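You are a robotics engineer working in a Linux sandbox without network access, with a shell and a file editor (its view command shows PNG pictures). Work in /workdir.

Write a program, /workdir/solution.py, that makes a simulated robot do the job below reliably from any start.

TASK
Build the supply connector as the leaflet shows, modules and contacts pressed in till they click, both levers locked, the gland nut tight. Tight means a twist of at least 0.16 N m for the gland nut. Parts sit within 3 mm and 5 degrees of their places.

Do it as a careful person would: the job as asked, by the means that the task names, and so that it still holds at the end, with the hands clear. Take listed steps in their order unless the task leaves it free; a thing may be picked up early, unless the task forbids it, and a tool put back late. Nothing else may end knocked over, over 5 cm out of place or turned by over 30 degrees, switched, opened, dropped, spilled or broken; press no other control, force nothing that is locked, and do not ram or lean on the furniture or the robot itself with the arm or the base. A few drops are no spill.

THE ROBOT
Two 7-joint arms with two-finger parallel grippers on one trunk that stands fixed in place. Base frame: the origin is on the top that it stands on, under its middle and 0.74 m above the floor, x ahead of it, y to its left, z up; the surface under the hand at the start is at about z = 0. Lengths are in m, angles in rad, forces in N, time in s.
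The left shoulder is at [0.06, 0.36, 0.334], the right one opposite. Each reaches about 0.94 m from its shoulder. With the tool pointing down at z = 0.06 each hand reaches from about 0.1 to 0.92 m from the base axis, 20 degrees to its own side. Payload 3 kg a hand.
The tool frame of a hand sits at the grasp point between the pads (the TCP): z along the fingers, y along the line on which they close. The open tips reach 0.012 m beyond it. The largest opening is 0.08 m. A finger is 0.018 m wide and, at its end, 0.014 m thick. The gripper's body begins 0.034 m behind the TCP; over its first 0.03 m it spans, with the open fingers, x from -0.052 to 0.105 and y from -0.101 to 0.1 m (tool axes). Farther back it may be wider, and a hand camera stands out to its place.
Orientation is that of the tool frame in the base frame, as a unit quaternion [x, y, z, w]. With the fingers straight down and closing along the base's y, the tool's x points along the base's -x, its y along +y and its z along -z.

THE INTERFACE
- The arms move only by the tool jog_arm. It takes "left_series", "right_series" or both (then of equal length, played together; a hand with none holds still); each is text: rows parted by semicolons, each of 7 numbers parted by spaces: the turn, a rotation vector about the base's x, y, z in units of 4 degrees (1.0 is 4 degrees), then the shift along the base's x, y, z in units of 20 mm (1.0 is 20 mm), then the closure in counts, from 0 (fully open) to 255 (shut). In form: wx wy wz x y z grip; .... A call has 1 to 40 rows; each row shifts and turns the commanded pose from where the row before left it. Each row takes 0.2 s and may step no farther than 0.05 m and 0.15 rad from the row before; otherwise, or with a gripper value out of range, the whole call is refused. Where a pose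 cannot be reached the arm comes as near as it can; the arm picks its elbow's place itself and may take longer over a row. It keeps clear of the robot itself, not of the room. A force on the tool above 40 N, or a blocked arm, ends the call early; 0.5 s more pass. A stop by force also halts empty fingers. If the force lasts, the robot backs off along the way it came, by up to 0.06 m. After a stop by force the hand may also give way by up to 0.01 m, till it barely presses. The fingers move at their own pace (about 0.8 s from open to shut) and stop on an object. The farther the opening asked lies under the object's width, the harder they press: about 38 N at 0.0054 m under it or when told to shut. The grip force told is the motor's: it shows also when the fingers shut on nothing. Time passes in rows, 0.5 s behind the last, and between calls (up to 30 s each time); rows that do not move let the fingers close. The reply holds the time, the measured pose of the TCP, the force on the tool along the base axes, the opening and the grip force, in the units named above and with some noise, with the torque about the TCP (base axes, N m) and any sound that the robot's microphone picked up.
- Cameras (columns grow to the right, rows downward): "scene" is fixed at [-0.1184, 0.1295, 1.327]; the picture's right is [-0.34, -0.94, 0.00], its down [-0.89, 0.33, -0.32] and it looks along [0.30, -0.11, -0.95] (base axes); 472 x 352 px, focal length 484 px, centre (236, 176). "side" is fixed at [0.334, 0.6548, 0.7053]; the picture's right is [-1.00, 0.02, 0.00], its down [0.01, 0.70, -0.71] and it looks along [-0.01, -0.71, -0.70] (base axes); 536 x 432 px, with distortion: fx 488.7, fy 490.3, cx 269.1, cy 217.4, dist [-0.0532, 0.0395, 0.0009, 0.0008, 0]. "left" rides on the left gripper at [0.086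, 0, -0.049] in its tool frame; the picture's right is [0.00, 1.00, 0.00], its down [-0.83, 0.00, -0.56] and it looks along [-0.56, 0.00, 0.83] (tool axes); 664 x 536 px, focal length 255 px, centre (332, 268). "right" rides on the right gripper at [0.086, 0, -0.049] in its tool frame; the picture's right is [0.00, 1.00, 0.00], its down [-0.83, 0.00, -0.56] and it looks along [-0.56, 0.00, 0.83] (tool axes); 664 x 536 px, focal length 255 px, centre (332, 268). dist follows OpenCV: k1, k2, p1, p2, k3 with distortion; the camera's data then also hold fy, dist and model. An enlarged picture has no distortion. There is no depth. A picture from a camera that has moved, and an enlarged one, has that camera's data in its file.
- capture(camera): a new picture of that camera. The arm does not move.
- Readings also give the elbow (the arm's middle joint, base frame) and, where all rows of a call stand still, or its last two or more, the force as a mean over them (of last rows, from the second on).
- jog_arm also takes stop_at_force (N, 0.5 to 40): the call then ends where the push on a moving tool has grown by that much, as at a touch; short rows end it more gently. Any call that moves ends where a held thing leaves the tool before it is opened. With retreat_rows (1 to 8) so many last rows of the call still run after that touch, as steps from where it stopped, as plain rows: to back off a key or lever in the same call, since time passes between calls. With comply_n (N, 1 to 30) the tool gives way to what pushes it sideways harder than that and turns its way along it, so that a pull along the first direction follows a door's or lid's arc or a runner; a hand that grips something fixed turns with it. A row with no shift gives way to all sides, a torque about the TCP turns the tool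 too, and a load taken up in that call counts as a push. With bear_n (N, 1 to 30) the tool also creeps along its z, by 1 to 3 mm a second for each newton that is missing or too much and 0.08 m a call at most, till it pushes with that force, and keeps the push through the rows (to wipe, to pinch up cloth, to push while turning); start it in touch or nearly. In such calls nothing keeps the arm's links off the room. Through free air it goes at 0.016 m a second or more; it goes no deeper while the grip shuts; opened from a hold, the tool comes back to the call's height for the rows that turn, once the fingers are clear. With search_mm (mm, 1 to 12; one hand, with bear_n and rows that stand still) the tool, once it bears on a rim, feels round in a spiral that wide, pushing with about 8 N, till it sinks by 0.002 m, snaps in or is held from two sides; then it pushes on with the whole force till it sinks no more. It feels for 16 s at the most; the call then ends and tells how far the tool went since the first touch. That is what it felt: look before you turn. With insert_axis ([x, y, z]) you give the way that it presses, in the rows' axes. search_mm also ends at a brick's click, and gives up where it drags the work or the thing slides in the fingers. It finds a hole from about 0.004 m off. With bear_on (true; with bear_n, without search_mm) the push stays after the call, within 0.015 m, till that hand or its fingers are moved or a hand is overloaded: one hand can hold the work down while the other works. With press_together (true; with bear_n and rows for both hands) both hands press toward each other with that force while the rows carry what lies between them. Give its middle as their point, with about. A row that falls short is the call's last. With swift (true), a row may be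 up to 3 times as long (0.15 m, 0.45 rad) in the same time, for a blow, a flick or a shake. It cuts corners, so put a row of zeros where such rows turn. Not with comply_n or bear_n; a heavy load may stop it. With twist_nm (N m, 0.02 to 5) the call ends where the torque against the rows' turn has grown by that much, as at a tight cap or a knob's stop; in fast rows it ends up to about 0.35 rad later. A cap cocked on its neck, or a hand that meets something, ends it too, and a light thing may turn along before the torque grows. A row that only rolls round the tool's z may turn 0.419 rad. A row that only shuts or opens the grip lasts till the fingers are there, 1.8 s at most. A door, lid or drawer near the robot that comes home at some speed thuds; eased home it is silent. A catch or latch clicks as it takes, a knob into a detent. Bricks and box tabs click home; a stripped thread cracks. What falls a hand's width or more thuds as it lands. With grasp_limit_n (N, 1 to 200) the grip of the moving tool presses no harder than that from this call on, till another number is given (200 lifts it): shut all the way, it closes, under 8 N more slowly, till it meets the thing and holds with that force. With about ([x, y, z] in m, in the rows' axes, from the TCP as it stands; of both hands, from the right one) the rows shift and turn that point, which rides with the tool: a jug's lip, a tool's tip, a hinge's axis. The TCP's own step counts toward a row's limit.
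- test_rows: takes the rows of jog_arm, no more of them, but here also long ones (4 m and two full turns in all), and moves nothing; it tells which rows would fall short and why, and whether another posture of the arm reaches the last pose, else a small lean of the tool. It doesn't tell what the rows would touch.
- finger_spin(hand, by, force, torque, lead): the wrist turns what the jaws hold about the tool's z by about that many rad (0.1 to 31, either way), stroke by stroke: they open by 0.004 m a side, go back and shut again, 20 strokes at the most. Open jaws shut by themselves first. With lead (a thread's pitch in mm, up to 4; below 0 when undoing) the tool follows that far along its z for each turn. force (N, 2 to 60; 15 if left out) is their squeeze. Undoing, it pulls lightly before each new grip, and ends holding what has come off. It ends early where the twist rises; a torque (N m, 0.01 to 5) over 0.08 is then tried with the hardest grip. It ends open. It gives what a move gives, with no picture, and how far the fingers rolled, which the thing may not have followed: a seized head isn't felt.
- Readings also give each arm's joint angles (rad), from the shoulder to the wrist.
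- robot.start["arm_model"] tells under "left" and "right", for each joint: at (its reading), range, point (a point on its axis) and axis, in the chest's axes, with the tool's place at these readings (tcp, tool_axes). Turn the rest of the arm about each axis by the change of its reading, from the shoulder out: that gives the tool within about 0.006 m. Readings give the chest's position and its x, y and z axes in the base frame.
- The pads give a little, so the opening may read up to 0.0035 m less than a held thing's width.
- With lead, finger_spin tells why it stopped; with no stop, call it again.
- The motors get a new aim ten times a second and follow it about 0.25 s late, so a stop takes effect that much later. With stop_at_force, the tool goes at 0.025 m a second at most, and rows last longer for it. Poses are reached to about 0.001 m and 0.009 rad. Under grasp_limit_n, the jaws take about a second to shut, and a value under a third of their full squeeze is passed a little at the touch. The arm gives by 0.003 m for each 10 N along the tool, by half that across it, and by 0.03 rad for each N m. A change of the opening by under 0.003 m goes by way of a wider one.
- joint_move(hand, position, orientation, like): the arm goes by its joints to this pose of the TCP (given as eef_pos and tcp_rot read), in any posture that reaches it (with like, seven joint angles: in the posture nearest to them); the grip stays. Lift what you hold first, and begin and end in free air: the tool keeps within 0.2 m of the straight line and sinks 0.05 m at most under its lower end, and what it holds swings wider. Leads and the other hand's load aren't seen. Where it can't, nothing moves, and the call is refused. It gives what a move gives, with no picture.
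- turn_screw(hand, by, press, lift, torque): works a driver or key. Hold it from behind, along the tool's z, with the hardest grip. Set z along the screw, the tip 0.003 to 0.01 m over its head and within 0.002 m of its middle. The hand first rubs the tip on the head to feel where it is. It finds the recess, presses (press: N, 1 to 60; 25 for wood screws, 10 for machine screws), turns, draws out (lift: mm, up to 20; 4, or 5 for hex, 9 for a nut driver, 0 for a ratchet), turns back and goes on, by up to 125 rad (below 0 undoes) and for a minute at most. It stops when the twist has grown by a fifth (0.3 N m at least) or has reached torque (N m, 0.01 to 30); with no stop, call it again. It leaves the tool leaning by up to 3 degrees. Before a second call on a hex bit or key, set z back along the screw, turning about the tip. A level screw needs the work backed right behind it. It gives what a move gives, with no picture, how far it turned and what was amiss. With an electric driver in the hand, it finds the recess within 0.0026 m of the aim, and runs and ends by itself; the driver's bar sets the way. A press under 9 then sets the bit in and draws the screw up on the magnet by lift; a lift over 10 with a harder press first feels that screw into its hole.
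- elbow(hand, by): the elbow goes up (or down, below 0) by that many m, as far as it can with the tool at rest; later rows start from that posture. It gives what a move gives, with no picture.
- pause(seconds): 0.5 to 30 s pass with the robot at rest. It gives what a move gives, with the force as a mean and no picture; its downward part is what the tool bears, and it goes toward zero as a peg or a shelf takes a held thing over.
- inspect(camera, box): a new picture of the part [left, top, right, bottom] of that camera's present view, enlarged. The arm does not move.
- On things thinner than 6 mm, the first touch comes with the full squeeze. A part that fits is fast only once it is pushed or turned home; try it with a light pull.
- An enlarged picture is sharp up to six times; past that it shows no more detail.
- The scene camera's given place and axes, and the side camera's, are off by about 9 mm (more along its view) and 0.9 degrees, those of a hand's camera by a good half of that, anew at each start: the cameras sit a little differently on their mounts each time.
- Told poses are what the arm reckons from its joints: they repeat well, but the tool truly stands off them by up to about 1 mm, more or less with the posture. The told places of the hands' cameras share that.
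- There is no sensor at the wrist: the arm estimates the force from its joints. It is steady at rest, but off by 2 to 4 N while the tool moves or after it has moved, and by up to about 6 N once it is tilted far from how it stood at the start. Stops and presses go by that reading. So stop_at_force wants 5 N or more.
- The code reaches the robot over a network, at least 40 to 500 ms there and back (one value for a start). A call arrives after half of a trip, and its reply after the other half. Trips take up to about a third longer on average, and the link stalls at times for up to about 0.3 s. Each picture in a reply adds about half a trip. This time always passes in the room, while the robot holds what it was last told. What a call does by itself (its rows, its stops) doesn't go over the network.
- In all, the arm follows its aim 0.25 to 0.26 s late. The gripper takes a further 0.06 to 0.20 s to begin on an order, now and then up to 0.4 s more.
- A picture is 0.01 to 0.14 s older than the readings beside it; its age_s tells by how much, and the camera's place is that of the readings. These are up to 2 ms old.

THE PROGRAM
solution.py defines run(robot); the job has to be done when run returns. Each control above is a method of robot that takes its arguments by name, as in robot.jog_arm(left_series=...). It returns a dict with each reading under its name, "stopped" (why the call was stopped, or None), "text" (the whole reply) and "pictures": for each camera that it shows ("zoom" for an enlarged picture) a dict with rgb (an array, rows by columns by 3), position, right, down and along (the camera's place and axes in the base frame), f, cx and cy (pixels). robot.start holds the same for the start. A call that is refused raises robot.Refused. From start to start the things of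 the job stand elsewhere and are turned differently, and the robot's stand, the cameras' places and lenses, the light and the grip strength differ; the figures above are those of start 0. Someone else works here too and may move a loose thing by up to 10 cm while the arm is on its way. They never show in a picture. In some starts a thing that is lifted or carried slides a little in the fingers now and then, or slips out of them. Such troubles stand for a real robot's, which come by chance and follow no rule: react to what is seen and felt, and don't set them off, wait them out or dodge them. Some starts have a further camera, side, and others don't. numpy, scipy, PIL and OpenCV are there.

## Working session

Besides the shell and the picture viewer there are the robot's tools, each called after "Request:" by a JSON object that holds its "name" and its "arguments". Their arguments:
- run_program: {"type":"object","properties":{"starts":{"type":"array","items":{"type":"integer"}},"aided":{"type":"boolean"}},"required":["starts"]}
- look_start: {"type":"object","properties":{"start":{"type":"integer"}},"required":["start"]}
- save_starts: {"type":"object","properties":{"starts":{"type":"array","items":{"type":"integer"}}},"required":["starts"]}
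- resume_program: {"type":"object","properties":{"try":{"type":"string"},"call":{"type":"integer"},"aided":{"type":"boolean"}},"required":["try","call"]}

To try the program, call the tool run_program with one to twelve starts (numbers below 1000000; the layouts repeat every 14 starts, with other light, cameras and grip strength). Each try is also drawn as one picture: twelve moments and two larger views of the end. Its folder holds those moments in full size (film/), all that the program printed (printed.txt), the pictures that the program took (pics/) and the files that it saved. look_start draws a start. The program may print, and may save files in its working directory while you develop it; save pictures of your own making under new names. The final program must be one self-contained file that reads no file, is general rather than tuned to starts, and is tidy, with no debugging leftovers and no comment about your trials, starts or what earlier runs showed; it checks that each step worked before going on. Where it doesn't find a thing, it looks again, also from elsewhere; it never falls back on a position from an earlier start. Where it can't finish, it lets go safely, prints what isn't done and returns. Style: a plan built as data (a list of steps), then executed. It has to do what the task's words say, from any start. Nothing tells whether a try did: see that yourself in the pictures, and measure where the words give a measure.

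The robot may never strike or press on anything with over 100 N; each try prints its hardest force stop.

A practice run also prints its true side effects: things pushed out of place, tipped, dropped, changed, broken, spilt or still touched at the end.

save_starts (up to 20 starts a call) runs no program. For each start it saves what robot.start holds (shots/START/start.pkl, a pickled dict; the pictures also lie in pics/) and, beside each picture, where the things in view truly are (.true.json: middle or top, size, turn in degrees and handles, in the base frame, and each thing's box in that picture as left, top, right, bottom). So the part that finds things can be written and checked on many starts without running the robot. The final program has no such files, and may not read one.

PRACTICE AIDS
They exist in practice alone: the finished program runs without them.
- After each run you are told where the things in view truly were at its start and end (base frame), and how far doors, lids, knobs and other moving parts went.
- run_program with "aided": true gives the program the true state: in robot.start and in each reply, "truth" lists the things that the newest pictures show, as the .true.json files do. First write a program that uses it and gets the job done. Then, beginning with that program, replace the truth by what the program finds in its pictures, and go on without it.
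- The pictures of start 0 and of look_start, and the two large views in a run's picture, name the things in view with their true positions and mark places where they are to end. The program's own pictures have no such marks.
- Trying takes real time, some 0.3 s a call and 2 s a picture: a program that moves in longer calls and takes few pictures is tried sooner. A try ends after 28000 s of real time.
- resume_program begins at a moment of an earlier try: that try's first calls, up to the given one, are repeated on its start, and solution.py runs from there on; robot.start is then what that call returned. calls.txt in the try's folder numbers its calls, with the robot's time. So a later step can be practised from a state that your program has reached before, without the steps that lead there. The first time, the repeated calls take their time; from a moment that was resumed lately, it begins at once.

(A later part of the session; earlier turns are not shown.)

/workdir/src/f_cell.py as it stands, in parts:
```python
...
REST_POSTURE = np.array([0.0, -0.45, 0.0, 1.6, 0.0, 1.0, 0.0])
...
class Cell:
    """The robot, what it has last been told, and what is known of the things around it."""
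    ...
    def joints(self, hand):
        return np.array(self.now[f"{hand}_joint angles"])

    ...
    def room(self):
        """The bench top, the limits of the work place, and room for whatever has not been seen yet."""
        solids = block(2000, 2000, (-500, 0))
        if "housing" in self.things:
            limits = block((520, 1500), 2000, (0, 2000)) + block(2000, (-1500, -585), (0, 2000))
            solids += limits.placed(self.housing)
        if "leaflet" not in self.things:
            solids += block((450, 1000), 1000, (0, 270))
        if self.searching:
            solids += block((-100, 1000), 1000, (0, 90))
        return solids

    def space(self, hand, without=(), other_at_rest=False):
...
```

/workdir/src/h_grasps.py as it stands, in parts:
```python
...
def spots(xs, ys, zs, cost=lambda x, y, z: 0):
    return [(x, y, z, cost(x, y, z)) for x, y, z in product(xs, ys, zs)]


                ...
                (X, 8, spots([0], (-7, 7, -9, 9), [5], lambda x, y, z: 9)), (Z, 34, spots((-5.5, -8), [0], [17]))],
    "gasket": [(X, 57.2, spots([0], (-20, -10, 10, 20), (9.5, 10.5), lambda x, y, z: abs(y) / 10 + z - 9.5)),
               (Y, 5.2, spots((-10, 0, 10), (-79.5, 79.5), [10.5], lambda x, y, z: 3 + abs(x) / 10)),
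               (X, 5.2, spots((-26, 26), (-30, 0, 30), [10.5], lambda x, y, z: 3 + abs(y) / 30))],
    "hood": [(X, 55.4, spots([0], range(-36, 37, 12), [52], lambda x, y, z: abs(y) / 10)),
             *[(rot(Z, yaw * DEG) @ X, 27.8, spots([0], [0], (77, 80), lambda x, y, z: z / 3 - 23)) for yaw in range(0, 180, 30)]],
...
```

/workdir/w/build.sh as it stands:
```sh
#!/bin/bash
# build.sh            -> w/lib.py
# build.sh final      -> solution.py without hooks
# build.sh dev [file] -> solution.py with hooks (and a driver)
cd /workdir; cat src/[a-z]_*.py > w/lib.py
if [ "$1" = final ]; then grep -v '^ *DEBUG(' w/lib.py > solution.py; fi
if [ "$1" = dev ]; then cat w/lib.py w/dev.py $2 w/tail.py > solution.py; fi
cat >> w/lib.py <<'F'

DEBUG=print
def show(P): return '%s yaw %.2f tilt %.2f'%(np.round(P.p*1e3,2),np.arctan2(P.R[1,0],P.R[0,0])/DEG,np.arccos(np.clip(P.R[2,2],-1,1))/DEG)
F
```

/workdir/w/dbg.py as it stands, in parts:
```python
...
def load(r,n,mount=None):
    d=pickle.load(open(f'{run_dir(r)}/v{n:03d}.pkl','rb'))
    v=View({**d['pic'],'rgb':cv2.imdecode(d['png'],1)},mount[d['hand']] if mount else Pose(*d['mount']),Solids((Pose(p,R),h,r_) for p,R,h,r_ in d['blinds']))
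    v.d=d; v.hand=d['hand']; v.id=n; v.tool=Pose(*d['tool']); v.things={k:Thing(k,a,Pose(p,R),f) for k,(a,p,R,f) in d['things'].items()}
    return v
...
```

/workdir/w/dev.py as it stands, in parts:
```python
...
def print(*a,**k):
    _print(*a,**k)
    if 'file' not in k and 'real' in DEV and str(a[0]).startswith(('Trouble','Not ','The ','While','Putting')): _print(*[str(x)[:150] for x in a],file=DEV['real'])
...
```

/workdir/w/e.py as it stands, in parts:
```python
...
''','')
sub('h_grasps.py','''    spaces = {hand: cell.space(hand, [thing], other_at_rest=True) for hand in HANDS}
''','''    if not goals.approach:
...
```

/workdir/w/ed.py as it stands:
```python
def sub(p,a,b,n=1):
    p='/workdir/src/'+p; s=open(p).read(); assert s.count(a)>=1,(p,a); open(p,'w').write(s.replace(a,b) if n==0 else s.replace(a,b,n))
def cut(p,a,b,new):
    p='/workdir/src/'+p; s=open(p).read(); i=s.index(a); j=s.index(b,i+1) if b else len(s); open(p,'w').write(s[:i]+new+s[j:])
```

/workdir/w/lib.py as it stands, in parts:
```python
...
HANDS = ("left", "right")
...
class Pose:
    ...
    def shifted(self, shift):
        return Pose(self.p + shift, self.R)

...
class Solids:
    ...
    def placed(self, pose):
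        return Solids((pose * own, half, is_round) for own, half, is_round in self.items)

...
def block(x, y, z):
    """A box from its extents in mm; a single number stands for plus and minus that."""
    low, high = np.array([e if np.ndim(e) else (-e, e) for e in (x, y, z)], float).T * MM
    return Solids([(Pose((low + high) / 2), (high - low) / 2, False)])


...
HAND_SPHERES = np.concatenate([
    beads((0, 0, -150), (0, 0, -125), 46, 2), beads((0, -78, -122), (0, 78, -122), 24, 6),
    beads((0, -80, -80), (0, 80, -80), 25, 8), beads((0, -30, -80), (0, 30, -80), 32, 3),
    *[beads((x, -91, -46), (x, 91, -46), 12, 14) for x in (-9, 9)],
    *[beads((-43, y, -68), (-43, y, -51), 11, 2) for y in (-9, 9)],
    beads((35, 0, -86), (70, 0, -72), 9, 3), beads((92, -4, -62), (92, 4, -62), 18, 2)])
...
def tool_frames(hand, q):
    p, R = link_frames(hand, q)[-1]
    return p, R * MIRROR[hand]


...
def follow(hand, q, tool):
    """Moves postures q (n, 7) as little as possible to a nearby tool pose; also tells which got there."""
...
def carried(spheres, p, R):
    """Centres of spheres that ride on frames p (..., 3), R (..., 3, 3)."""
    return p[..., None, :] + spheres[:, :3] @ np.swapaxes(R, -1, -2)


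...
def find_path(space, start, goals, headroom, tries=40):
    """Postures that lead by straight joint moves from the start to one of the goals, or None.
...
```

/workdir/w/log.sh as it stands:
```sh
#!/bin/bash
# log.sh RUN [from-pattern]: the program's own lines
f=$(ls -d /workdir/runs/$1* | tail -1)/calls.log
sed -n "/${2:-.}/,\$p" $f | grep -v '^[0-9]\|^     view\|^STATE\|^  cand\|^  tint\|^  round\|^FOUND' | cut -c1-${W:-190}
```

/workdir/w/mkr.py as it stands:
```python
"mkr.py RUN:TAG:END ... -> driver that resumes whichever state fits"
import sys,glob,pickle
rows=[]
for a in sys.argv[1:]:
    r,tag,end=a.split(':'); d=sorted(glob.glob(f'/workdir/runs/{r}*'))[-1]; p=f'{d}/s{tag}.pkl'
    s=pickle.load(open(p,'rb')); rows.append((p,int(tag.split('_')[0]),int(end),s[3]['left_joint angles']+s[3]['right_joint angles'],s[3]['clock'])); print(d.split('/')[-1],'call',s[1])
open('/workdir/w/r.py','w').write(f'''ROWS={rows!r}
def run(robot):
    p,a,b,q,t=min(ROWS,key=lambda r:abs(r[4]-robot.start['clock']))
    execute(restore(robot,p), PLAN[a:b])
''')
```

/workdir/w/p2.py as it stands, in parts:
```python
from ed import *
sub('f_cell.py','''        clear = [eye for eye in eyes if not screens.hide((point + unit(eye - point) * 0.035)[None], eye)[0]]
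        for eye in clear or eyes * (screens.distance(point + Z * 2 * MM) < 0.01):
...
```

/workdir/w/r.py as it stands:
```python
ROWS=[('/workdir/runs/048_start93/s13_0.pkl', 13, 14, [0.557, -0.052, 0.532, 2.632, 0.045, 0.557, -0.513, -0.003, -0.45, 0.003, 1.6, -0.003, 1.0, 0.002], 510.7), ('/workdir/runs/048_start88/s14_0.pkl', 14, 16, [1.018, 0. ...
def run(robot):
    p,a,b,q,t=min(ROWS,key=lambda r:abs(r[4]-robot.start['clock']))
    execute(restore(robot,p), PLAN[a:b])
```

```bash
cd /workdir && W=200 w/log.sh 053_start104 "the gasket on the housing 0" | sed '/the hood on the housing/q'; grep -n "stopped\|force stop" runs/053_start99/calls.log | grep -v stop_at_force | cut -c1-330
```

```text
===== the gasket on the housing 0 step 14 cpu 108 rss 561
pick gasket ('right', '[ 0.   10.91 12.88] yaw 90.00 tilt 165.00', 73, np.float64(5.3), Nudge(skew=0.0, offset=0.0, leeway=0.0))
loose gasket [ 160.71 -483.14   10.61] yaw 172.67 tilt 0.00 moved [ 0.1 -0.6  0.6] 0.69 252
gripped 38.0 [ 0.1817 -0.3399  0.7072]
held gasket moved [-3.8 -0.2 -0.5] [-0.1  0.1 -0.2] 0.56 205

Trouble with the gasket on the housing: the gasket slipped out of the fingers
===== the gasket on the housing 1 step 14 cpu 112 rss 561
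pick gasket ('right', '[  0. -20.  14.] yaw 90.00 tilt 180.00', 73, np.float64(11.4), Nudge(skew=0.0, offset=0.0, leeway=0.0))
loose gasket [ 305.08 -521.92    0.8 ] yaw -178.71 tilt 0.00 moved [ 1.4 -1.3  0.8] 0.73 277
gripped 40.9 [-0.2243  0.2272  0.5003]
held gasket moved [-0.   0.2  0.2] [-0.2  0.6 -0.3] 0.59 207
EXC 389 joint_move it found no way there; nothing moved
EXC from [-0.049, 0.321, -0.618, 2.569, -2.592, -0.356, 0.389] to [-0.284, 0.159, -0.223, 2.627, -1.386, 0.054, 0.562]  feet links ['327@0', '381@0', '192@24', '199@0'] hand 132@0 stand links ['336@29

Trouble with the gasket on the housing: the right arm was stopped: stopped (right hand): the held thing left the tool; the commanded pose is now the measured one
pick gasket ('right', '[ 0. 20. 14.] yaw -90.00 tilt 180.00', 73, np.float64(11.0), Nudge(skew=0.0, offset=0.0, leeway=0.0))
pick gasket ('right', '[  0. -20.  14.] yaw 90.00 tilt 180.00', 73, np.float64(11.3), Nudge(skew=0.0, offset=0.0, leeway=0.0))
pick gasket ('right', '[ 0. 20. 14.] yaw -90.00 tilt 180.00', 73, np.float64(10.9), Nudge(skew=0.0, offset=0.0, leeway=0.0))
pick gasket ('left', '[  0. -20.  14.] yaw 90.00 tilt 180.00', 73, np.float64(8.2), Nudge(skew=0.0, offset=0.0, leeway=0.0))
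While clearing the right hand: the gasket slipped out of the fingers
===== the gasket on the housing 2 step 14 cpu 126 rss 561
pick gasket ('left', '[  0.   -20.91  12.88] yaw -90.00 tilt 165.00', 73, np.float64(6.7), Nudge(skew=0.0, offset=0.0, leeway=0.0))
loose gasket [ 398.69 -246.09    7.13] yaw 151.76 tilt 0.00 moved [-4.8 -0.1  3.1] 0.27 255

Trouble with the gasket on the housing: the gasket is not where it was
===== the gasket on the housing 3 step 14 cpu 130 rss 561
pick gasket ('left', '[  0.   -20.91  12.88] yaw 90.00 tilt 165.00', 73, np.float64(6.3), Nudge(skew=0.0, offset=0.0, leeway=0.0))
loose gasket [ 401.57 -247.49    8.72] yaw 151.90 tilt 0.00 moved [ 1.4  3.  -1.3] 0.47 257
gripped 4.9 [ 0.1821 -0.5509  0.6001]

Trouble with the gasket on the housing: the gasket was not between the fingers
===== the gasket on the housing 4 step 14 cpu 134 rss 561
pick gasket None
pick gasket ('right', '[  0.  -79.5  14. ] yaw -0.00 tilt 180.00', 21, np.float64(8.1), Nudge(skew=0.0, offset=0.0, leeway=0.0))
loose gasket [ 421.77 -263.4    -0.11] yaw 151.48 tilt 0.00 moved [ 0.8 -0.5 -0.1] 0.36 283
gripped 4.3 [0.0705 0.4522 0.1067]
held gasket moved [-3.2 -0.2  2. ] [ 0.3 29.  -0. ] 0.60 209
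pick gasket ('left', '[ 0. 20. 14.] yaw -90.00 tilt 180.00', 73, np.float64(13.7), Nudge(skew=0.0, offset=0.0, leeway=0.0))
pick gasket ('right', '[ 0. 20. 14.] yaw -90.00 tilt 180.00', 73, np.float64(15.1), Nudge(skew=0.0, offset=0.0, leeway=0.0))
pick gasket ('right', '[ 0. 20. 14.] yaw -90.00 tilt 180.00', 73, np.float64(15.6), Nudge(skew=0.0, offset=0.0, leeway=0.0))
pick gasket ('left', '[ 0. 20. 14.] yaw -90.00 tilt 180.00', 73, np.float64(13.5), Nudge(skew=0.0, offset=0.0, leeway=0.0))
held gasket moved [ 0.   1.  -2.4] [-0.1  8.2  0.1] 0.95 119
pick gasket ('left', '[ 0. 20. 14.] yaw -90.00 tilt 180.00', 73, np.float64(13.7), Nudge(skew=0.0, offset=0.0, leeway=0.0))
loose gasket [480.43 255.05   0.6 ] yaw -90.32 tilt 0.00 moved [ 0.4 -5.9  0.6] 0.82 246

Trouble with the gasket on the housing: the gasket has shifted
===== the gasket on the housing 5 step 14 cpu 146 rss 561
pick gasket ('left', '[ 0.   20.91 13.88] yaw -90.00 tilt 165.00', 73, np.float64(10.6), Nudge(skew=0.0, offset=0.0, leeway=0.0))
loose gasket [480.37 254.95   0.61] yaw -90.35 tilt 0.00 moved [-0.1 -0.1  0. ] 0.79 262
gripped 42.3 [0.7269 0.0747 0.5095]
held gasket moved [-0.9 -0.3  2.3] [0.1 0.8 0. ] 0.68 226
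held gasket moved [0.1 0.1 0. ] [-0.1  0.  -0.1] 0.60 233
host housing [ 254.57 -180.71    0.65] yaw -0.05 tilt 0.00 moved [ 0.5 -1.7  0.6] 0.70 364
held gasket moved [ 0.1  0.  -2.7] [ 0.4 -0.5  0.3] 0.64 261
host housing [ 254.78 -180.57    0.64] yaw -0.05 tilt 0.00 moved [ 0.7 -1.5  0.6] 0.64 348
held gasket moved [-0.   0.   0.1] [-0.2  0.  -0.1] 0.62 254
host housing [ 254.68 -180.92    0.69] yaw -0.08 tilt 0.00 moved [ 0.6 -1.9  0.7] 0.60 343
held gasket moved [-0.  0. -0.] [0.2 0.  0. ] 0.60 238
host housing [ 254.82 -180.67    0.74] yaw -0.07 tilt 0.00 moved [ 0.8 -1.6  0.7] 0.60 296
in [-0.3 -0.2  2.6] [ 0.5 -1.3  0.7] lift 0.0
host housing [ 254.99 -180.57    0.82] yaw 0.04 tilt 0.00 moved [ 0.9 -1.5  0.8] 0.65 252
push 8 [ 0.1  0.3 -1.1] [-0.4 -0.6  2.9] 0
pressed -1.1 [-0.4 -0.6  2.9] 0
host housing [ 254.77 -180.64    2.16] yaw 0.00 tilt 0.00 moved [ 0.7 -1.6  2.2] 0.63 285
push 8 [-0.2 -0.4 -2.7] [-2.1  0.3  3.1] 0
pressed -2.7 [-2.1  0.3  3.1] 0
host housing [ 254.9  -180.34    1.37] yaw -0.12 tilt 0.00 moved [ 0.9 -1.3  1.4] 0.60 283
seated gasket [ 254.06 -180.78   35.97] yaw -0.03 tilt 0.00 [-0.8 -0.4 -1.4] 0.86 75 clicks 0
===== the hood on the housing 0 step 15 cpu 150 rss 561
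7:3 t=5.1 joint_move right {} p [ 182.7 -709.2  453.9] F [0.5, 0.7, 0.9] open 80.1 g 0.0 q [-1.232, -0.731, 0.002, 2.475, -0.005, 1.199, -1.218] drift 0.47 stops so far: 1, the hardest at 40 N | stopped (right hand): the force on the tool passed its limit at 40 N (the readings are from after the stop); the commanded pose is now 
413:210 t=343.7 jog_arm left {'left_series': 5} p [113.7 -32.4  85.7] F [-0.7, 0.6, -2.4] open 0.0 g 18.0  stops so far: 1, the hardest at 40 N | stopped in row 1 (left hand): the held thing left the tool; the commanded pose is now the measured one
476:248 t=404.1 jog_arm left {'left_series': 4, 'bear_n': 12, 'search_mm': 4, 'insert_axis': [0.0, 0.0, -1.0]} p [ 255.  -196.7   73.1] F [-1.1, 1.1, 1.6] open 29.7 g 22.5  the left tool went since the first touch: [0.0, 0.0004, -0.0122] | heard: snap | stops so far: 1, the hardest at 40 N | stopped in row 4 (left hand): it sank
833:swung [ 0.4  1.3 -2. ] [ 0.6 -0.7 -2.4] 0.0668 44.0 stopped in row 9 (right hand): the force on the tool changed by as much as was asked; the commanded pose now lies on the row's line, as far along as the tool got
853:swung [0.7 0.1 0.2] [ 0.1  3.6 -0.2] 0.0675 48.0 stopped in row 11 (right hand): the force on the tool changed by as much as was asked; the commanded pose now lies on the row's line, as far along as the tool got
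963:536 t=889.5 jog_arm right {'right_series': 4, 'bear_n': 5, 'search_mm': 4, 'insert_axis': [0.0, 0.0, -1.0]} p [ 253.5 -180.2  132. ] F [1.4, 0.8, 3.1] open 33.6 g 22.6  the right tool went since the first touch: [0.0001, -0.0003, -0.0075] | stops so far: 1, the hardest at 40 N | stopped in row 4 (right hand): it sank and bea
994:551 t=987.1 finger_spin left {'by': 20.0, 'force': 15, 'torque': 0.3, 'lead': 1.5} p [ 253.5 -178.6  125.8] F [-2.0, -0.1, 0.0] open 51.8 g 0.1  stops so far: 1, the hardest at 40 N | fingers rolled: 18.535 | strokes: 8 | stopped: the twist at the wrist rose to the torque asked for
1005:stopped: the twist at the wrist rose to the torque asked for
1006:552 t=999.1 finger_spin left {'by': 3.0, 'force': 15, 'torque': 0.3, 'lead': 1.5} p [ 253.3 -178.3  125.4] F [-1.7, 0.7, 0.4] open 52.8 g 0.0  stops so far: 1, the hardest at 40 N | fingers rolled: 0.035 | strokes: 2 | stopped: the twist at the wrist rose to the torque asked for
1017:stopped: the twist at the wrist rose to the torque asked for
```

```bash
cd /workdir && sed -n 1,12p runs/053_start99/calls.log | cut -c1-420; echo; sed -n '/the gasket on the housing 0/,/the gasket on the housing 2/p' runs/053_start104/calls.log | grep -v "view\|inspect\|^  \|^pick\|FOUND" | cut -c1-250 | awk 'NR>8' | head -75
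```

```text
STATE 0_0 call 0
===== raising the hands 0 step 0 cpu 0 rss 102
1 t=2.0 jog_arm left {'left_series': 7} p [555.7 -68.2 360.5] F [-1.1, 0.1, -1.1] open 80.1 g 0.1  
2 t=3.5 jog_arm right {'right_series': 4} p [  66.5 -667.1  360.2] F [0.4, 0.4, -1.5] open 80.1 g 0.0  
STATE 1_0 call 2
===== finding the housing 0 step 1 cpu 0 rss 103
3 t=5.1 joint_move right {} p [ 182.7 -709.2  453.9] F [0.5, 0.7, 0.9] open 80.1 g 0.0 q [-1.232, -0.731, 0.002, 2.475, -0.005, 1.199, -1.218] drift 0.47 stops so far: 1, the hardest at 40 N | stopped (right hand): the force on the tool passed its limit at 40 N (the readings are from after the stop); the commanded pose is now the measured one
4 t=7.4 joint_move left {} p [637.  141.1 615.8] F [-0.5, 0.5, -0.7] open 80.1 g 0.1 q [0.38, -0.063, -0.012, 1.583, -0.021, 1.129, 0.368] drift 0.08 stops so far: 1, the hardest at 40 N
5 t=9.1 joint_move left {} p [534.2 359.9 847.3] F [0.3, -1.2, -2.5] open 80.1 g 0.0 q [-0.003, -0.452, 0.002, 1.602, 0.007, 0.998, -0.003] drift 0.01 stops so far: 1, the hardest at 40 N
6 t=11.5 joint_move right {} p [ 439.2 -437.8  453.8] F [-1.0, -0.2, -0.4] open 80.1 g 0.1 q [-1.03, -0.721, 0.592, 2.295, 0.431, 1.466, -0.19] drift 0.02 stops so far: 1, the hardest at 40 N
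7 t=13.8 joint_move right {} p [386.8 -35.  363.5] F [0.6, -0.6, -0.4] open 80.1 g 0.1 q [-0.838, -0.67, 1.203, 2.114, 0.86, 1.714, 0.843] drift 0.05 stops so far: 1, the hardest at 40 N
8 t=13.8 capture right {} p [386.8 -35.  363.5] F [0.6, -0.6, -0.4] open 80.1 g 0.1  

loose gasket [ 160.71 -483.14   10.61] yaw 172.67 tilt 0.00 moved [ 0.1 -0.6  0.6] 0.69 252
356 t=571.9 jog_arm right {'right_series': 4} p [ 158.3 -503.8   60.6] F [0.8, 0.2, 0.6] open 73.1 g 0.0  
357 t=574.5 jog_arm right {'right_series': 10, 'stop_at_force': 8} p [ 159.5 -494.3   23.9] F [-0.4, 0.5, 0.6] open 73.1 g 0.1  
358 t=577.7 jog_arm right {'right_series': 1, 'grasp_limit_n': 2} p [ 159.5 -494.3   24.1] F [-0.1, 0.5, 0.4] open 39.4 g 0.8  
359 t=579.4 pause right {'seconds': 1.0} p [ 159.5 -494.3   24.2] F [-0.4, 0.7, 0.5] open 38.0 g 3.0  
360 t=581.0 pause right {'seconds': 1.0} p [ 159.5 -494.3   24.2] F [-0.4, 0.5, 0.6] open 38.0 g 2.6  
gripped 38.0 [ 0.1817 -0.3399  0.7072]
361 t=583.1 jog_arm right {'right_series': 7} p [ 167.7 -497.9   79.3] F [0.2, 1.0, 0.7] open 38.0 g 2.9  
held gasket moved [-3.8 -0.2 -0.5] [-0.1  0.1 -0.2] 0.56 205
363 t=585.8 joint_move right {} p [ 302.2 -521.3  143.8] F [-0.7, 0.9, -0.1] open 27.5 g 0.1 q [-0.806, 0.021, -0.051, 2.637, -2.655, -0.431, 0.358] drift 0.17 stopped (right hand): the held thing left the tool; the commanded pose is now the measured
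364 t=587.2 pause right {'seconds': 0.8} p [ 302.3 -521.3  143.7] F [-0.6, 0.9, -0.2] open 2.3 g 0.1  

Trouble with the gasket on the housing: the gasket slipped out of the fingers
365 t=588.9 jog_arm right {'right_series': 5} p [ 301.6 -521.1  190.5] F [0.2, 1.1, -0.3] open 0.0 g 23.9  
STATE 14_1 call 365
===== the gasket on the housing 1 step 14 cpu 112 rss 561
366 t=591.1 joint_move right {} p [ 413.6 -550.1  234.7] F [-1.9, 0.3, 0.1] open 0.0 g 24.8 q [-0.712, -0.255, -0.068, 2.726, -1.965, -0.162, 0.298] drift 0.02 
367 t=593.0 joint_move right {} p [ 393.2 -610.6  258.9] F [-2.5, 2.4, 1.1] open 0.0 g 24.0 q [-0.576, -0.417, -0.173, 2.85, -1.129, 0.244, 0.024] drift 0.02 
368 t=595.5 joint_move right {} p [ 292.2 -575.   229.1] F [-0.1, -0.7, 0.9] open 0.0 g 24.0 q [-0.508, -0.504, -0.37, 2.819, 0.077, 0.96, -0.25] drift 0.01 
370 t=598.0 joint_move right {} p [ 357.2 -481.9  232. ] F [-0.3, 0.7, 0.5] open 0.0 g 24.1 q [-0.246, -0.466, -0.063, 2.794, -0.25, 0.993, 0.616] drift 0.01 
372 t=600.7 joint_move right {} p [ 338.7 -543.   234.2] F [0.0, 1.7, 1.5] open 0.0 g 25.0 q [-0.482, -0.412, -0.115, 2.735, -0.021, 1.007, 1.583] drift 0.03 
374 t=603.6 joint_move right {} p [ 343.4 -558.9  231.1] F [0.5, 1.8, 1.2] open 0.0 g 24.2 q [-0.571, -0.321, -0.07, 2.656, 0.047, 1.059, 0.375] drift 0.02 
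375 t=606.0 joint_move right {} p [ 350.2 -573.   226. ] F [0.8, 2.3, 0.8] open 0.0 g 24.3 q [-0.641, -0.23, -0.04, 2.581, 0.106, 1.107, -0.822] drift 0.05 
377 t=610.6 jog_arm right {'right_series': 1, 'grasp_limit_n': 200} p [ 350.2 -573.   225.9] F [1.1, 2.1, 0.4] open 72.8 g 0.1  
378 t=612.9 joint_move right {} p [ 261.  -639.6  256.4] F [-0.3, 2.3, 0.2] open 72.8 g 0.1 q [-0.435, -0.545, -0.265, 2.833, -0.908, 1.045, -0.705] drift 0.00 
379 t=615.0 joint_move right {} p [ 411.7 -616.8  181.4] F [-1.5, 0.4, 1.4] open 72.8 g 0.1 q [-0.298, -0.117, -0.377, 2.698, -1.787, 0.351, -0.113] drift 0.02 
380 t=616.9 joint_move right {} p [ 303.1 -500.4   68.7] F [-0.4, -0.3, 0.7] open 72.8 g 0.2 q [-0.08, 0.316, -0.579, 2.573, -2.618, -0.346, 0.419] drift 0.06 
loose gasket [ 305.08 -521.92    0.8 ] yaw -178.71 tilt 0.00 moved [ 1.4 -1.3  0.8] 0.73 277
382 t=618.7 jog_arm right {'right_series': 4} p [ 304.6 -501.7   53.1] F [-0.3, 0.6, 1.2] open 72.8 g 0.1  
383 t=621.3 jog_arm right {'right_series': 10, 'stop_at_force': 8} p [ 304.5 -501.7   15.2] F [0.4, 1.4, 2.7] open 72.8 g 0.1  
384 t=623.3 jog_arm right {'right_series': 1, 'grasp_limit_n': 2} p [ 304.4 -501.7   15.3] F [0.3, 1.5, 2.9] open 47.6 g 1.1  
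385 t=625.0 pause right {'seconds': 1.0} p [ 304.4 -501.7   15.3] F [0.3, 1.5, 3.0] open 40.9 g 2.2  
386 t=626.6 pause right {'seconds': 1.0} p [ 304.4 -501.7   15.3] F [0.1, 1.5, 3.0] open 40.9 g 1.5  
gripped 40.9 [-0.2243  0.2272  0.5003]
387 t=628.3 jog_arm right {'right_series': 5} p [ 304.7 -502.1   70.1] F [-0.3, 1.2, -0.3] open 40.9 g 2.9  
held gasket moved [-0.   0.2  0.2] [-0.2  0.6 -0.3] 0.59 207
EXC 389 joint_move it found no way there; nothing moved
EXC from [-0.049, 0.321, -0.618, 2.569, -2.592, -0.356, 0.389] to [-0.284, 0.159, -0.223, 2.627, -1.386, 0.054, 0.562]  feet links ['327@0', '381@0', '192@24', '199@0'] hand 132@0 stand links ['336@29', '455@29', '481@29', '499@5'] hand 458@10 other 
389 t=633.8 joint_move right {} p [ 412.2 -488.7   80.9] F [-2.2, 1.0, -0.6] open 40.9 g 2.1 q [-0.145, 0.25, -0.431, 2.573, -2.084, -0.161, 0.585] drift 0.11 
390 t=635.6 joint_move right {} p [ 469.2 -508.5  107.8] F [-1.1, 1.8, 0.6] open 40.9 g 1.6 q [-0.262, 0.159, -0.244, 2.628, -1.384, 0.054, 0.562] drift 0.02 
391 t=638.0 joint_move right {} p [ 448.5 -502.8  136.6] F [-0.2, -0.4, 1.4] open 40.9 g 1.5 q [-0.281, -0.005, -0.065, 2.686, -0.194, 0.463, 0.747] drift 0.24 
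392 t=640.5 joint_move right {} p [ 430.7 -358.4  165.1] F [0.1, 0.6, 0.2] open 40.9 g 1.9 q [-0.71, -0.161, 0.524, 2.742, 1.021, 0.866, 0.909] drift 0.04 
393 t=642.1 joint_move right {} p [ 452.2 -308.   191.2] F [-0.7, 2.3, -0.7] open 35.1 g 0.0 q [-0.78, -0.206, 0.648, 2.756, 1.408, 0.997, 0.97] drift 0.82 heard: thud | stopped (right hand): the held thing left the tool; the commanded pose is now th
394 t=643.6 pause right {'seconds': 0.8} p [ 452.  -308.5  191. ] F [0.7, 2.2, -0.3] open 12.2 g 0.1  

Trouble with the gasket on the housing: the right arm was stopped: stopped (right hand): the held thing left the tool; the commanded pose is now the measured one
395 t=651.0 joint_move right {} p [ 325.3 -132.9  196.9] F [1.5, 2.2, 1.3] open 0.9 g 0.0 q [-0.267, -0.141, 0.504, 2.782, 1.258, 1.309, 1.267] drift 0.01 
While clearing the right hand: the gasket slipped out of the fingers
STATE 14_2 call 395
===== the gasket on the housing 2 step 14 cpu 126 rss 561
```

Request:
{"name": "look_start", "arguments": {"start": 99}}

```text
clock: 0.0
left_eef_pos: [0.5556, -0.068, 0.2821]
left_tcp_rot: [0.0, 1.0, 0.0, 0.0]
left_contact_force: [0.0, 0.0, 0.0]
left_torque: [0.0, 0.0, 0.0]
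left_opening: 0.0801
left_grasp_force: 0.1
left_joint angles: [0.609, 0.368, 0.119, 1.702, -0.049, 1.075, 0.744]
left_elbow: [0.2101, 0.2429, 0.5991]
right_eef_pos: [0.0666, -0.6674, 0.3232]
right_tcp_rot: [-0.001, 1.0, 0.001, 0.0]
right_contact_force: [0.0, 0.0, 0.0]
right_torque: [0.0, 0.0, 0.0]
right_opening: 0.0801
right_grasp_force: 0.1
right_joint angles: [-1.538, -0.778, -0.012, 2.784, -0.01, 1.138, -1.543]
right_elbow: [0.0539, -0.1972, 0.6169]
chest position: [0.0001, -0.0002, 0.3341]
chest axes: [[1.0, 0.0004, 0.0], [-0.0004, 1.0, 0.0], [0.0, 0.0, 1.0]]
pictures: runs/054_start99/pics/000_scene.png, runs/054_start99/pics/000_right.png, runs/054_start99/pics/000_left.png, runs/054_start99/pics/000_side.png
```

View /workdir/runs/054_start99/pics/000_side.png

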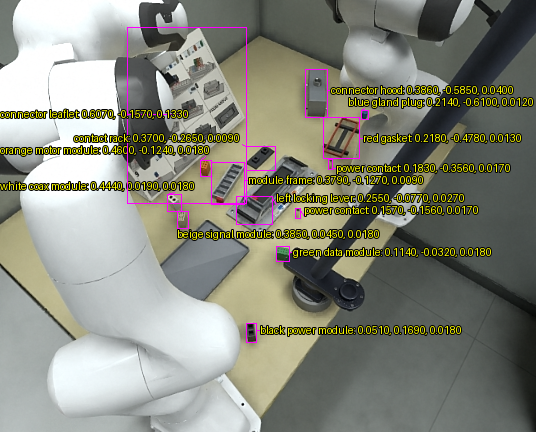

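View /workdir/runs/053_start99/film.png

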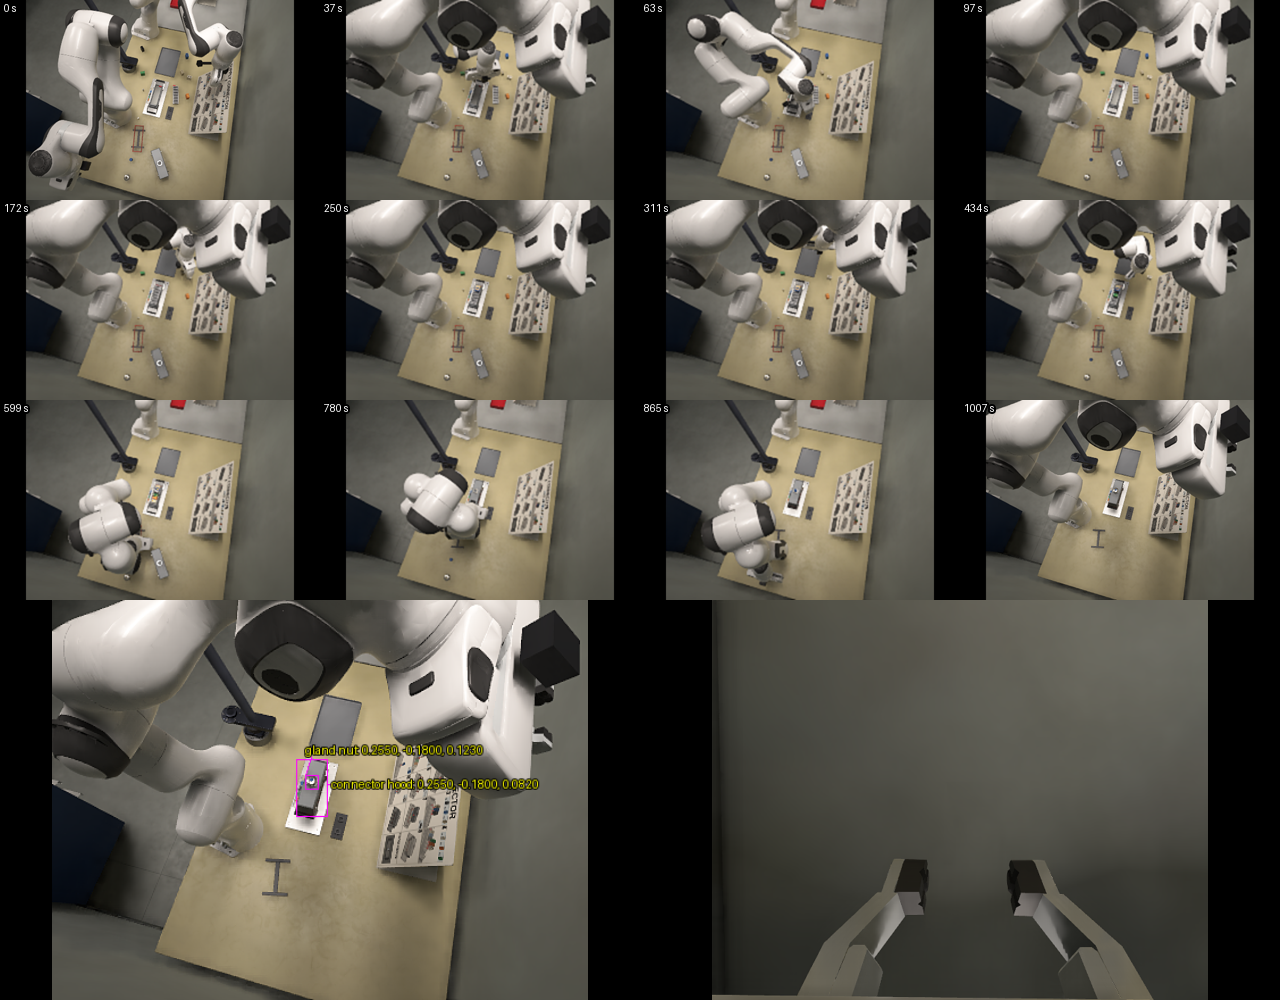

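```bash
cd /workdir && python - <<'E'
import re,glob,numpy as np
for d in sorted(glob.glob('runs/04[78]_*')+glob.glob('runs/053_*')):
    out=[];first=True
    for l in open(d+'/calls.log'):
        if l.startswith('gripped'): first=True
        m=re.match(r'held (.*) moved \[(.*?)\] \[(.*?)\] (\S+)',l)
        if m:
            a=np.array(m[2].split(),float); b=np.array(m[3].split(),float)
            if np.abs(a).max()>2.8 or np.abs(b).max()>4: out.append('%s%s %s %s %s'%('*' if first else '',m[1].split()[0],a,b,m[4]))
            first=False
        if 'slipped' in l: out.append('SLIP '+l.split(': the ')[-1][:14])
    print(d[5:],' | '.join(out))
E
python - <<'E'
import pickle,glob
for k in range(14):
    s=pickle.load(open(f'/workdir/shots/{k}/start.pkl','rb'))
    print(k,s['left_eef_pos'],s['left_joint angles'][0],s['right_eef_pos'],s['right_joint angles'][0])
E
```

```text
047_start82 *gasket [-4.5 -0.1  1.6] [ 0.8  1.2 -0.5] 0.73
048_start86 SLIP black module s
048_start87 
048_start88 *green [ 3.  -0.7 -1.6] [-0.5  1.7 -0.6] 0.44 | green [-5.5 -1.3  3.1] [-0.3 -2.9 -0.1] 0.51 | *gasket [ 5.  -0.3  8.9] [ 0.  24.5  0. ] 0.77 | *gasket [4.2 0.5 8.9] [ 0.1 24.5 -0.7] 0.57 | *gasket [ 5.  -0.2  9.1] [-0.3 24.8 -0.3] 0.78 | *gasket [4.3 0.7 9.3] [ 0.2 24.5 -0.3] 0.78 | SLIP gasket slipped | *gasket [ 7.6  0.5 16.3] [ 0.1 25.9 -0. ] 0.46 | SLIP gasket slipped | *gasket [0.5 0.6 6.3] [ 0.  10.1  0.1] 0.61
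048_start89 gasket [ 17.3  -1.3 -12.9] [0.1 9.7 0.1] 0.76
048_start93 *second [-6.  -1.1 -5.6] [  0.2 -27.9  -0.1] 0.39 | second [-0.2  0.1 -3.1] [ 0.2 12.8 -0.1] 0.42 | *second [-5.7  0.4  3.2] [-0.  -3.5 -0.5] 0.48 | *second [-1.1  0.5  2.3] [-0.1 -7.   0.1] 0.42 | second [ 2.7  0.1 -3.1] [ 0.1  3.3 -0.2] 0.57 | second [-0.1  0.3 -1.8] [-0.4  6.4  0.7] 0.51 | second [ 0.9 -0.3 -2.4] [-0.   5.4  0. ] 0.65
053_start100 SLIP first contact  | second [-3.1 -0.7  1.6] [ 1. -0. -0.] 0.38 | gasket [ 0.3  0.1 -1.2] [-0.2 -4.2  0.1] 0.64
053_start104 *beige [ 0.4 -0.3 -0.8] [-0.4 -4.2 -0.5] 0.57 | white [-1.1 -0.   2.9] [0.3 0.7 0.4] 0.56 | *gasket [-3.8 -0.2 -0.5] [-0.1  0.1 -0.2] 0.56 | SLIP gasket slipped | SLIP gasket slipped | *gasket [-3.2 -0.2  2. ] [ 0.3 29.  -0. ] 0.60 | gasket [ 0.   1.  -2.4] [-0.1  8.2  0.1] 0.95 | *hood [-4.3 -0.1 -1.9] [-0.1  0.1 -0. ] 0.77 | *plug [-4.   0.2 -2.3] [-0.  0.  0.] 0.70 | *nut [-3.7  0.6 -1.9] [ 0.1 -0.  -0.3] 0.74
053_start106 
053_start109 *blue [-1.8  0.   1.6] [0.4 6.8 0.3] 0.74 | gasket [ 15.9  -1.  -12.1] [0.7 9.1 0.1] 0.73
053_start99 SLIP green module s | orange [-0.4  0.1  4. ] [-0.2 -0.9 -0.3] 0.61
0 [0.5365, 0.2851, 0.35] 0.099 [0.6125, -0.3335, 0.2577] 0.054
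1 [0.4845, -0.0242, 0.3541] 0.661 [0.1572, -0.6524, 0.2835] -1.117
2 [0.6009, 0.0003, 0.3246] 0.517 [0.4074, -0.3423, 0.314] 0.04
3 [0.5509, -0.1001, 0.2698] -0.009 [0.3827, -0.4754, 0.3449] -0.332
4 [0.5491, -0.0502, 0.3542] 0.618 [0.6945, -0.3596, 0.2405] -0.016
5 [0.4826, -0.0532, 0.3647] 0.157 [0.3941, -0.5767, 0.2714] -0.599
6 [0.6718, 0.0181, 0.2863] 0.45 [0.4314, -0.4711, 0.3646] -0.283
7 [0.538, 0.2209, 0.2879] 0.201 [0.6011, -0.3109, 0.2641] 0.082
8 [0.5237, 0.2196, 0.3113] 0.183 [0.5751, -0.2894, 0.2736] 0.08
9 [0.5482, 0.1128, 0.2573] 0.731 [0.5477, -0.364, 0.36] -0.019
10 [0.506, 0.1723, 0.3598] 0.278 [0.5926, -0.2837, 0.3619] 0.047
11 [0.5134, -0.0898, 0.3296] 0.602 [0.4769, -0.497, 0.333] -0.33
12 [0.5584, 0.0406, 0.3569] 0.513 [0.4448, -0.5283, 0.3262] -0.412
13 [0.457, 0.2953, 0.3053] 0.106 [0.5585, -0.1495, 0.3054] 0.319
```

```bash
cd /workdir/w && python - <<'E'
from ed import *
cut('h_grasps.py','    "gasket": [(X, 57.2','    "hood": [(X, 55.4','''    "gasket": [(X, 57.2, spots([0], (-20, -10, 10, 20), (6.5, 8, 9.5, 10.5), lambda x, y, z: abs(y) / 10 + z - 6.5)),
               (Y, 5.2, spots((-10, 0, 10), (-79.5, 79.5), (7, 10.5), lambda x, y, z: abs(x) / 10 + z - 3)),
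               (X, 5.2, spots((-26, 26), (-30, 0, 30), (7, 10.5), lambda x, y, z: abs(y) / 30 + z - 3))],
''')
sub('f_cell.py','''        solids = block(2000, 2000, (-500, 0))
        if "housing" in self.things:
            limits = block((520, 1500), 2000, (0, 2000)) + block(2000, (-1500, -585), (0, 2000))
            solids += limits.placed(self.housing)
''','''        limits = block((520, 1500), 2000, (0, 2000)) + block(2000, (-1500, -585), (0, 2000))
        solids = block(2000, 2000, (-500, 0)) + limits.placed(self.housing if "housing" in self.things else Pose(X * 0.26))
''')
E
./build.sh; cat > t80.py <<'E'
from dbg import *
import pickle,glob,time
class R: pass
for p in sorted(glob.glob('/workdir/shots/*/start.pkl'))+['99']:
    r=R()
    if p=='99':
        r.start=pickle.load(open('/workdir/shots/1/start.pkl','rb')); r.start['right_joint angles']=[-1.538, -0.778, -0.012, 2.784, -0.01, 1.138, -1.543]
    else: r.start=pickle.load(open(p,'rb'))
    cell=Cell(r); out=[]
    for h in HANDS:
        q=cell.joints(h); P=Pose(*tool_frames(h,q)); q=follow(h,q[None],P.shifted(Z*max(0.36-P.p[2],0)))[0][0]; cell.now[h+'_joint angles']=q
    for h in HANDS[::-1]:
        q=cell.joints(h); t=time.time(); sp=cell.space(h)
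        for hr,tr in ((0.06, 30), (0.15, 60), (0.35, 250)):
            path=find_path(sp,q,REST_POSTURE[None],hr,tr)
            if path: break
        if path:
            Q=np.concatenate([np.linspace(a,b,30) for a,b in zip([q,*path],path)]); c=carried(HAND_SPHERES,*tool_frames(h,Q))
            out.append('%s legs %d tries %d ymin %.3f->%.3f xmax %.3f->%.3f %.1fs'%(h,len(path),tr,(c[0,:,1]-HAND_SPHERES[:,3]).min(),(c[...,1]-HAND_SPHERES[:,3]).min(),(c[0,:,0]+HAND_SPHERES[:,3]).max(),(c[...,0]+HAND_SPHERES[:,3]).max(),time.time()-t))
        else: out.append(h+' NONE')
    print(p.split('/')[-2:][0],' | '.join(out))
E
python t80.py
```

```text
0 right legs 1 tries 30 ymin -0.438->-0.465 xmax 0.667->0.675 0.0s | left legs 1 tries 30 ymin 0.180->0.180 xmax 0.591->0.623 0.0s
1 right legs 2 tries 30 ymin -0.757->-0.757 xmax 0.211->0.527 0.2s | left legs 1 tries 30 ymin -0.130->-0.130 xmax 0.538->0.626 0.0s
10 right legs 1 tries 30 ymin -0.389->-0.465 xmax 0.647->0.660 0.0s | left legs 1 tries 30 ymin 0.068->0.068 xmax 0.560->0.611 0.0s
1006 right legs 1 tries 30 ymin -0.590->-0.590 xmax 0.499->0.574 0.0s | left legs 1 tries 30 ymin -0.083->-0.083 xmax 0.610->0.656 0.0s
1007 right legs 1 tries 30 ymin -0.251->-0.465 xmax 0.589->0.630 0.0s | left legs 1 tries 30 ymin 0.287->0.255 xmax 0.599->0.627 0.0s
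1008 right legs 1 tries 30 ymin -0.341->-0.465 xmax 0.623->0.645 0.0s | left legs 1 tries 30 ymin 0.171->0.171 xmax 0.657->0.668 0.0s
11 right legs 1 tries 30 ymin -0.603->-0.603 xmax 0.531->0.592 0.0s | left legs 1 tries 30 ymin -0.195->-0.195 xmax 0.567->0.649 0.0s
12 right legs 1 tries 30 ymin -0.633->-0.633 xmax 0.499->0.580 0.0s | left legs 1 tries 30 ymin -0.064->-0.064 xmax 0.612->0.654 0.0s
123456 right legs 1 tries 30 ymin -0.465->-0.465 xmax 0.749->0.749 0.0s | left legs 2 tries 30 ymin -0.208->-0.214 xmax 0.604->0.676 0.0s
13 right legs 1 tries 30 ymin -0.255->-0.465 xmax 0.612->0.644 0.0s | left legs 1 tries 30 ymin 0.190->0.190 xmax 0.511->0.578 0.0s
14 right legs 1 tries 30 ymin -0.324->-0.465 xmax 0.595->0.628 0.0s | left legs 1 tries 30 ymin 0.092->0.092 xmax 0.608->0.638 0.0s
15 right legs 1 tries 30 ymin -0.626->-0.626 xmax 0.460->0.561 0.0s | left legs 1 tries 30 ymin -0.169->-0.169 xmax 0.650->0.691 0.0s
2 right legs 1 tries 30 ymin -0.448->-0.465 xmax 0.461->0.552 0.0s | left legs 1 tries 30 ymin -0.105->-0.105 xmax 0.655->0.686 0.0s
20 right legs 1 tries 30 ymin -0.540->-0.540 xmax 0.434->0.543 0.0s | left legs 1 tries 30 ymin -0.105->-0.105 xmax 0.623->0.666 0.0s
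21 right legs 1 tries 30 ymin -0.336->-0.465 xmax 0.519->0.583 0.0s | left legs 1 tries 30 ymin 0.156->0.156 xmax 0.549->0.599 0.0s
24 right legs 1 tries 30 ymin -0.286->-0.465 xmax 0.603->0.635 0.0s | left legs 1 tries 30 ymin 0.086->0.086 xmax 0.574->0.618 0.0s
27 right legs 1 tries 30 ymin -0.248->-0.465 xmax 0.658->0.674 0.0s | left legs 1 tries 30 ymin 0.223->0.223 xmax 0.614->0.637 0.0s
28 right legs 1 tries 30 ymin -0.340->-0.465 xmax 0.562->0.608 0.0s | left legs 1 tries 30 ymin 0.186->0.186 xmax 0.673->0.681 0.0s
3 right legs 1 tries 30 ymin -0.580->-0.580 xmax 0.437->0.548 0.0s | left legs 1 tries 30 ymin -0.204->-0.204 xmax 0.605->0.676 0.0s
34 right legs 1 tries 30 ymin -0.488->-0.488 xmax 0.516->0.578 0.0s | left legs 1 tries 30 ymin -0.094->-0.094 xmax 0.607->0.655 0.0s
35 right legs 1 tries 30 ymin -0.369->-0.465 xmax 0.690->0.695 0.0s | left legs 1 tries 30 ymin 0.141->0.141 xmax 0.634->0.652 0.0s
38 right legs 1 tries 30 ymin -0.319->-0.465 xmax 0.615->0.641 0.0s | left legs 1 tries 30 ymin 0.197->0.197 xmax 0.622->0.643 0.0s
4 right legs 1 tries 30 ymin -0.464->-0.465 xmax 0.748->0.748 0.0s | left legs 1 tries 30 ymin -0.156->-0.156 xmax 0.603->0.661 0.0s
41 right legs 1 tries 30 ymin -0.263->-0.465 xmax 0.673->0.685 0.0s | left legs 1 tries 30 ymin 0.177->0.177 xmax 0.525->0.585 0.0s
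5 right legs 1 tries 30 ymin -0.682->-0.682 xmax 0.448->0.565 0.0s | left legs 1 tries 30 ymin -0.158->-0.158 xmax 0.537->0.628 0.0s
5003 right legs 1 tries 30 ymin -0.548->-0.548 xmax 0.451->0.551 0.0s | left legs 1 tries 30 ymin -0.107->-0.107 xmax 0.539->0.623 0.0s
5004 right legs 1 tries 30 ymin -0.540->-0.540 xmax 0.554->0.601 0.0s | left legs 1 tries 30 ymin -0.128->-0.128 xmax 0.637->0.677 0.0s
6 right legs 1 tries 30 ymin -0.576->-0.576 xmax 0.485->0.567 0.0s | left legs 1 tries 30 ymin -0.087->-0.087 xmax 0.726->0.736 0.0s
7 right legs 1 tries 30 ymin -0.416->-0.465 xmax 0.655->0.666 0.0s | left legs 1 tries 30 ymin 0.115->0.115 xmax 0.592->0.626 0.0s
77777 right legs 1 tries 30 ymin -0.311->-0.465 xmax 0.655->0.669 0.0s | left legs 1 tries 30 ymin 0.111->0.111 xmax 0.705->0.708 0.0s
77778 right legs 1 tries 30 ymin -0.344->-0.465 xmax 0.534->0.592 0.0s | left legs 1 tries 30 ymin 0.066->0.066 xmax 0.630->0.653 0.0s
8 right legs 1 tries 30 ymin -0.394->-0.465 xmax 0.629->0.648 0.0s | left legs 1 tries 30 ymin 0.115->0.115 xmax 0.578->0.618 0.0s
9 right legs 1 tries 30 ymin -0.469->-0.469 xmax 0.602->0.628 0.0s | left legs 1 tries 30 ymin 0.008->0.008 xmax 0.602->0.643 0.0s
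999999 right legs 1 tries 30 ymin -0.375->-0.465 xmax 0.541->0.594 0.0s | left legs 1 tries 30 ymin 0.058->0.058 xmax 0.552->0.607 0.0s
99 right legs 2 tries 60 ymin -0.773->-0.773 xmax 0.120->0.527 0.5s | left legs 1 tries 30 ymin -0.130->-0.130 xmax 0.538->0.626 0.0s
```

```bash
cd /workdir/w && python mkr.py 053_start104:14_0:16 053_start109:14_0:16 053_start100:14_0:16 053_start106:14_0:16 053_start99:14_0:16 && ./build.sh dev w/r.py
```

```text
053_start104 call 347
053_start109 call 309
053_start100 call 357
053_start106 call 352
053_start99 call 349
```

Request:
{"name": "resume_program", "arguments": {"try": "053_start104", "call": 347}}

```text
start 104: the program ran to its end; ended at 913 s after 199 calls; force stops 0; side effects: none; picture: runs/055_start104/film.png
truly, at the start (base frame, m): module frame middle [0.417, -0.077, 0.009], turned -122.0 degrees; red gasket middle [0.161, -0.481, 0.013], turned -98.0 degrees; connector hood middle [0.246, -0.683, 0.04], turned 27.0 degrees; blue gland plug middle [0.471, -0.393, 0.012], turned -49.0 degrees; beige signal module middle [0.375, 0.076, 0.009], turned 25.0 degrees; blue air module middle [0.07, -0.049, 0.018], turned 12.0 degrees; black power module middle [0.435, 0.229, 0.018], turned 0.0 degrees; green data module middle [0.303, 0.222, 0.022], turned -4.0 degrees; orange motor module middle [0.056, 0.097, 0.018], turned -48.0 degrees; white coax module middle [0.374, 0.021, 0.018], turned 72.0 degrees; power contact middle [0.459, 0.047, 0.017], turned -148.0 degrees; power contact middle [0.15, -0.226, 0.017], turned 168.0 degrees; gland nut middle [0.374, -0.527, 0.013], turned 95.0 degrees; connector leaflet middle [0.604, -0.099, 0.133], turned -93.0 degrees; contact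 rack middle [0.37, -0.265, 0.009], turned -90.0 degrees; right locking lever middle [0.255, -0.283, 0.027], turned to 48.0 degrees (shut 0.0, open 48.0)
truly, at the end (base frame, m): module frame middle [0.255, -0.177, 0.049], turned -90.0 degrees; red gasket middle [0.255, -0.18, 0.039], turned -90.0 degrees; connector hood middle [0.254, -0.181, 0.082], turned 90.0 degrees; blue gland plug middle [0.471, -0.393, 0.012], turned -49.0 degrees; beige signal module middle [0.255, -0.129, 0.061], turned -90.0 degrees; blue air module middle [0.255, -0.15, 0.061], turned 90.0 degrees; black power module middle [0.255, -0.171, 0.061], turned -90.0 degrees; green data module middle [0.255, -0.191, 0.061], turned 91.0 degrees; orange motor module middle [0.255, -0.212, 0.061], turned 90.0 degrees; white coax module middle [0.255, -0.232, 0.061], turned 90.0 degrees; power contact middle [0.247, -0.171, 0.08], turned -107.0 degrees; power contact middle [0.262, -0.171, 0.08], turned -161.0 degrees; gland nut middle [0.374, -0.527, 0.013], turned 95.0 degrees
truly, parts that move: right locking lever turns from 0 (shut) to 48 (open) degrees: 48 at the start, 48 to 48 on the way, 48 at the end; left locking lever turns from 0 (shut) to 48 (open) degrees: 48 at the start, 48 to 48 on the way, 48 at the end
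Trouble with the gasket on the housing: the gasket cannot be brought there as it is held
While clearing the right hand: the gasket cannot be brought there as it is held
While clearing the right hand: the gasket cannot be brought there as it is held
While clearing the right hand: the gasket cannot be brought there as it is held
Trouble with the gasket on the housing: the gasket cannot be brought there as it is held
While clearing the right hand: the gasket cannot be brought there as it is held
While clearing the right hand: the gasket cannot be brought there as it is held
While clearing the right hand: the gasket cannot be brought there as it is held
Trouble with the gasket on the housing: the right hand was stopped: out of reach
The connector is built.
```

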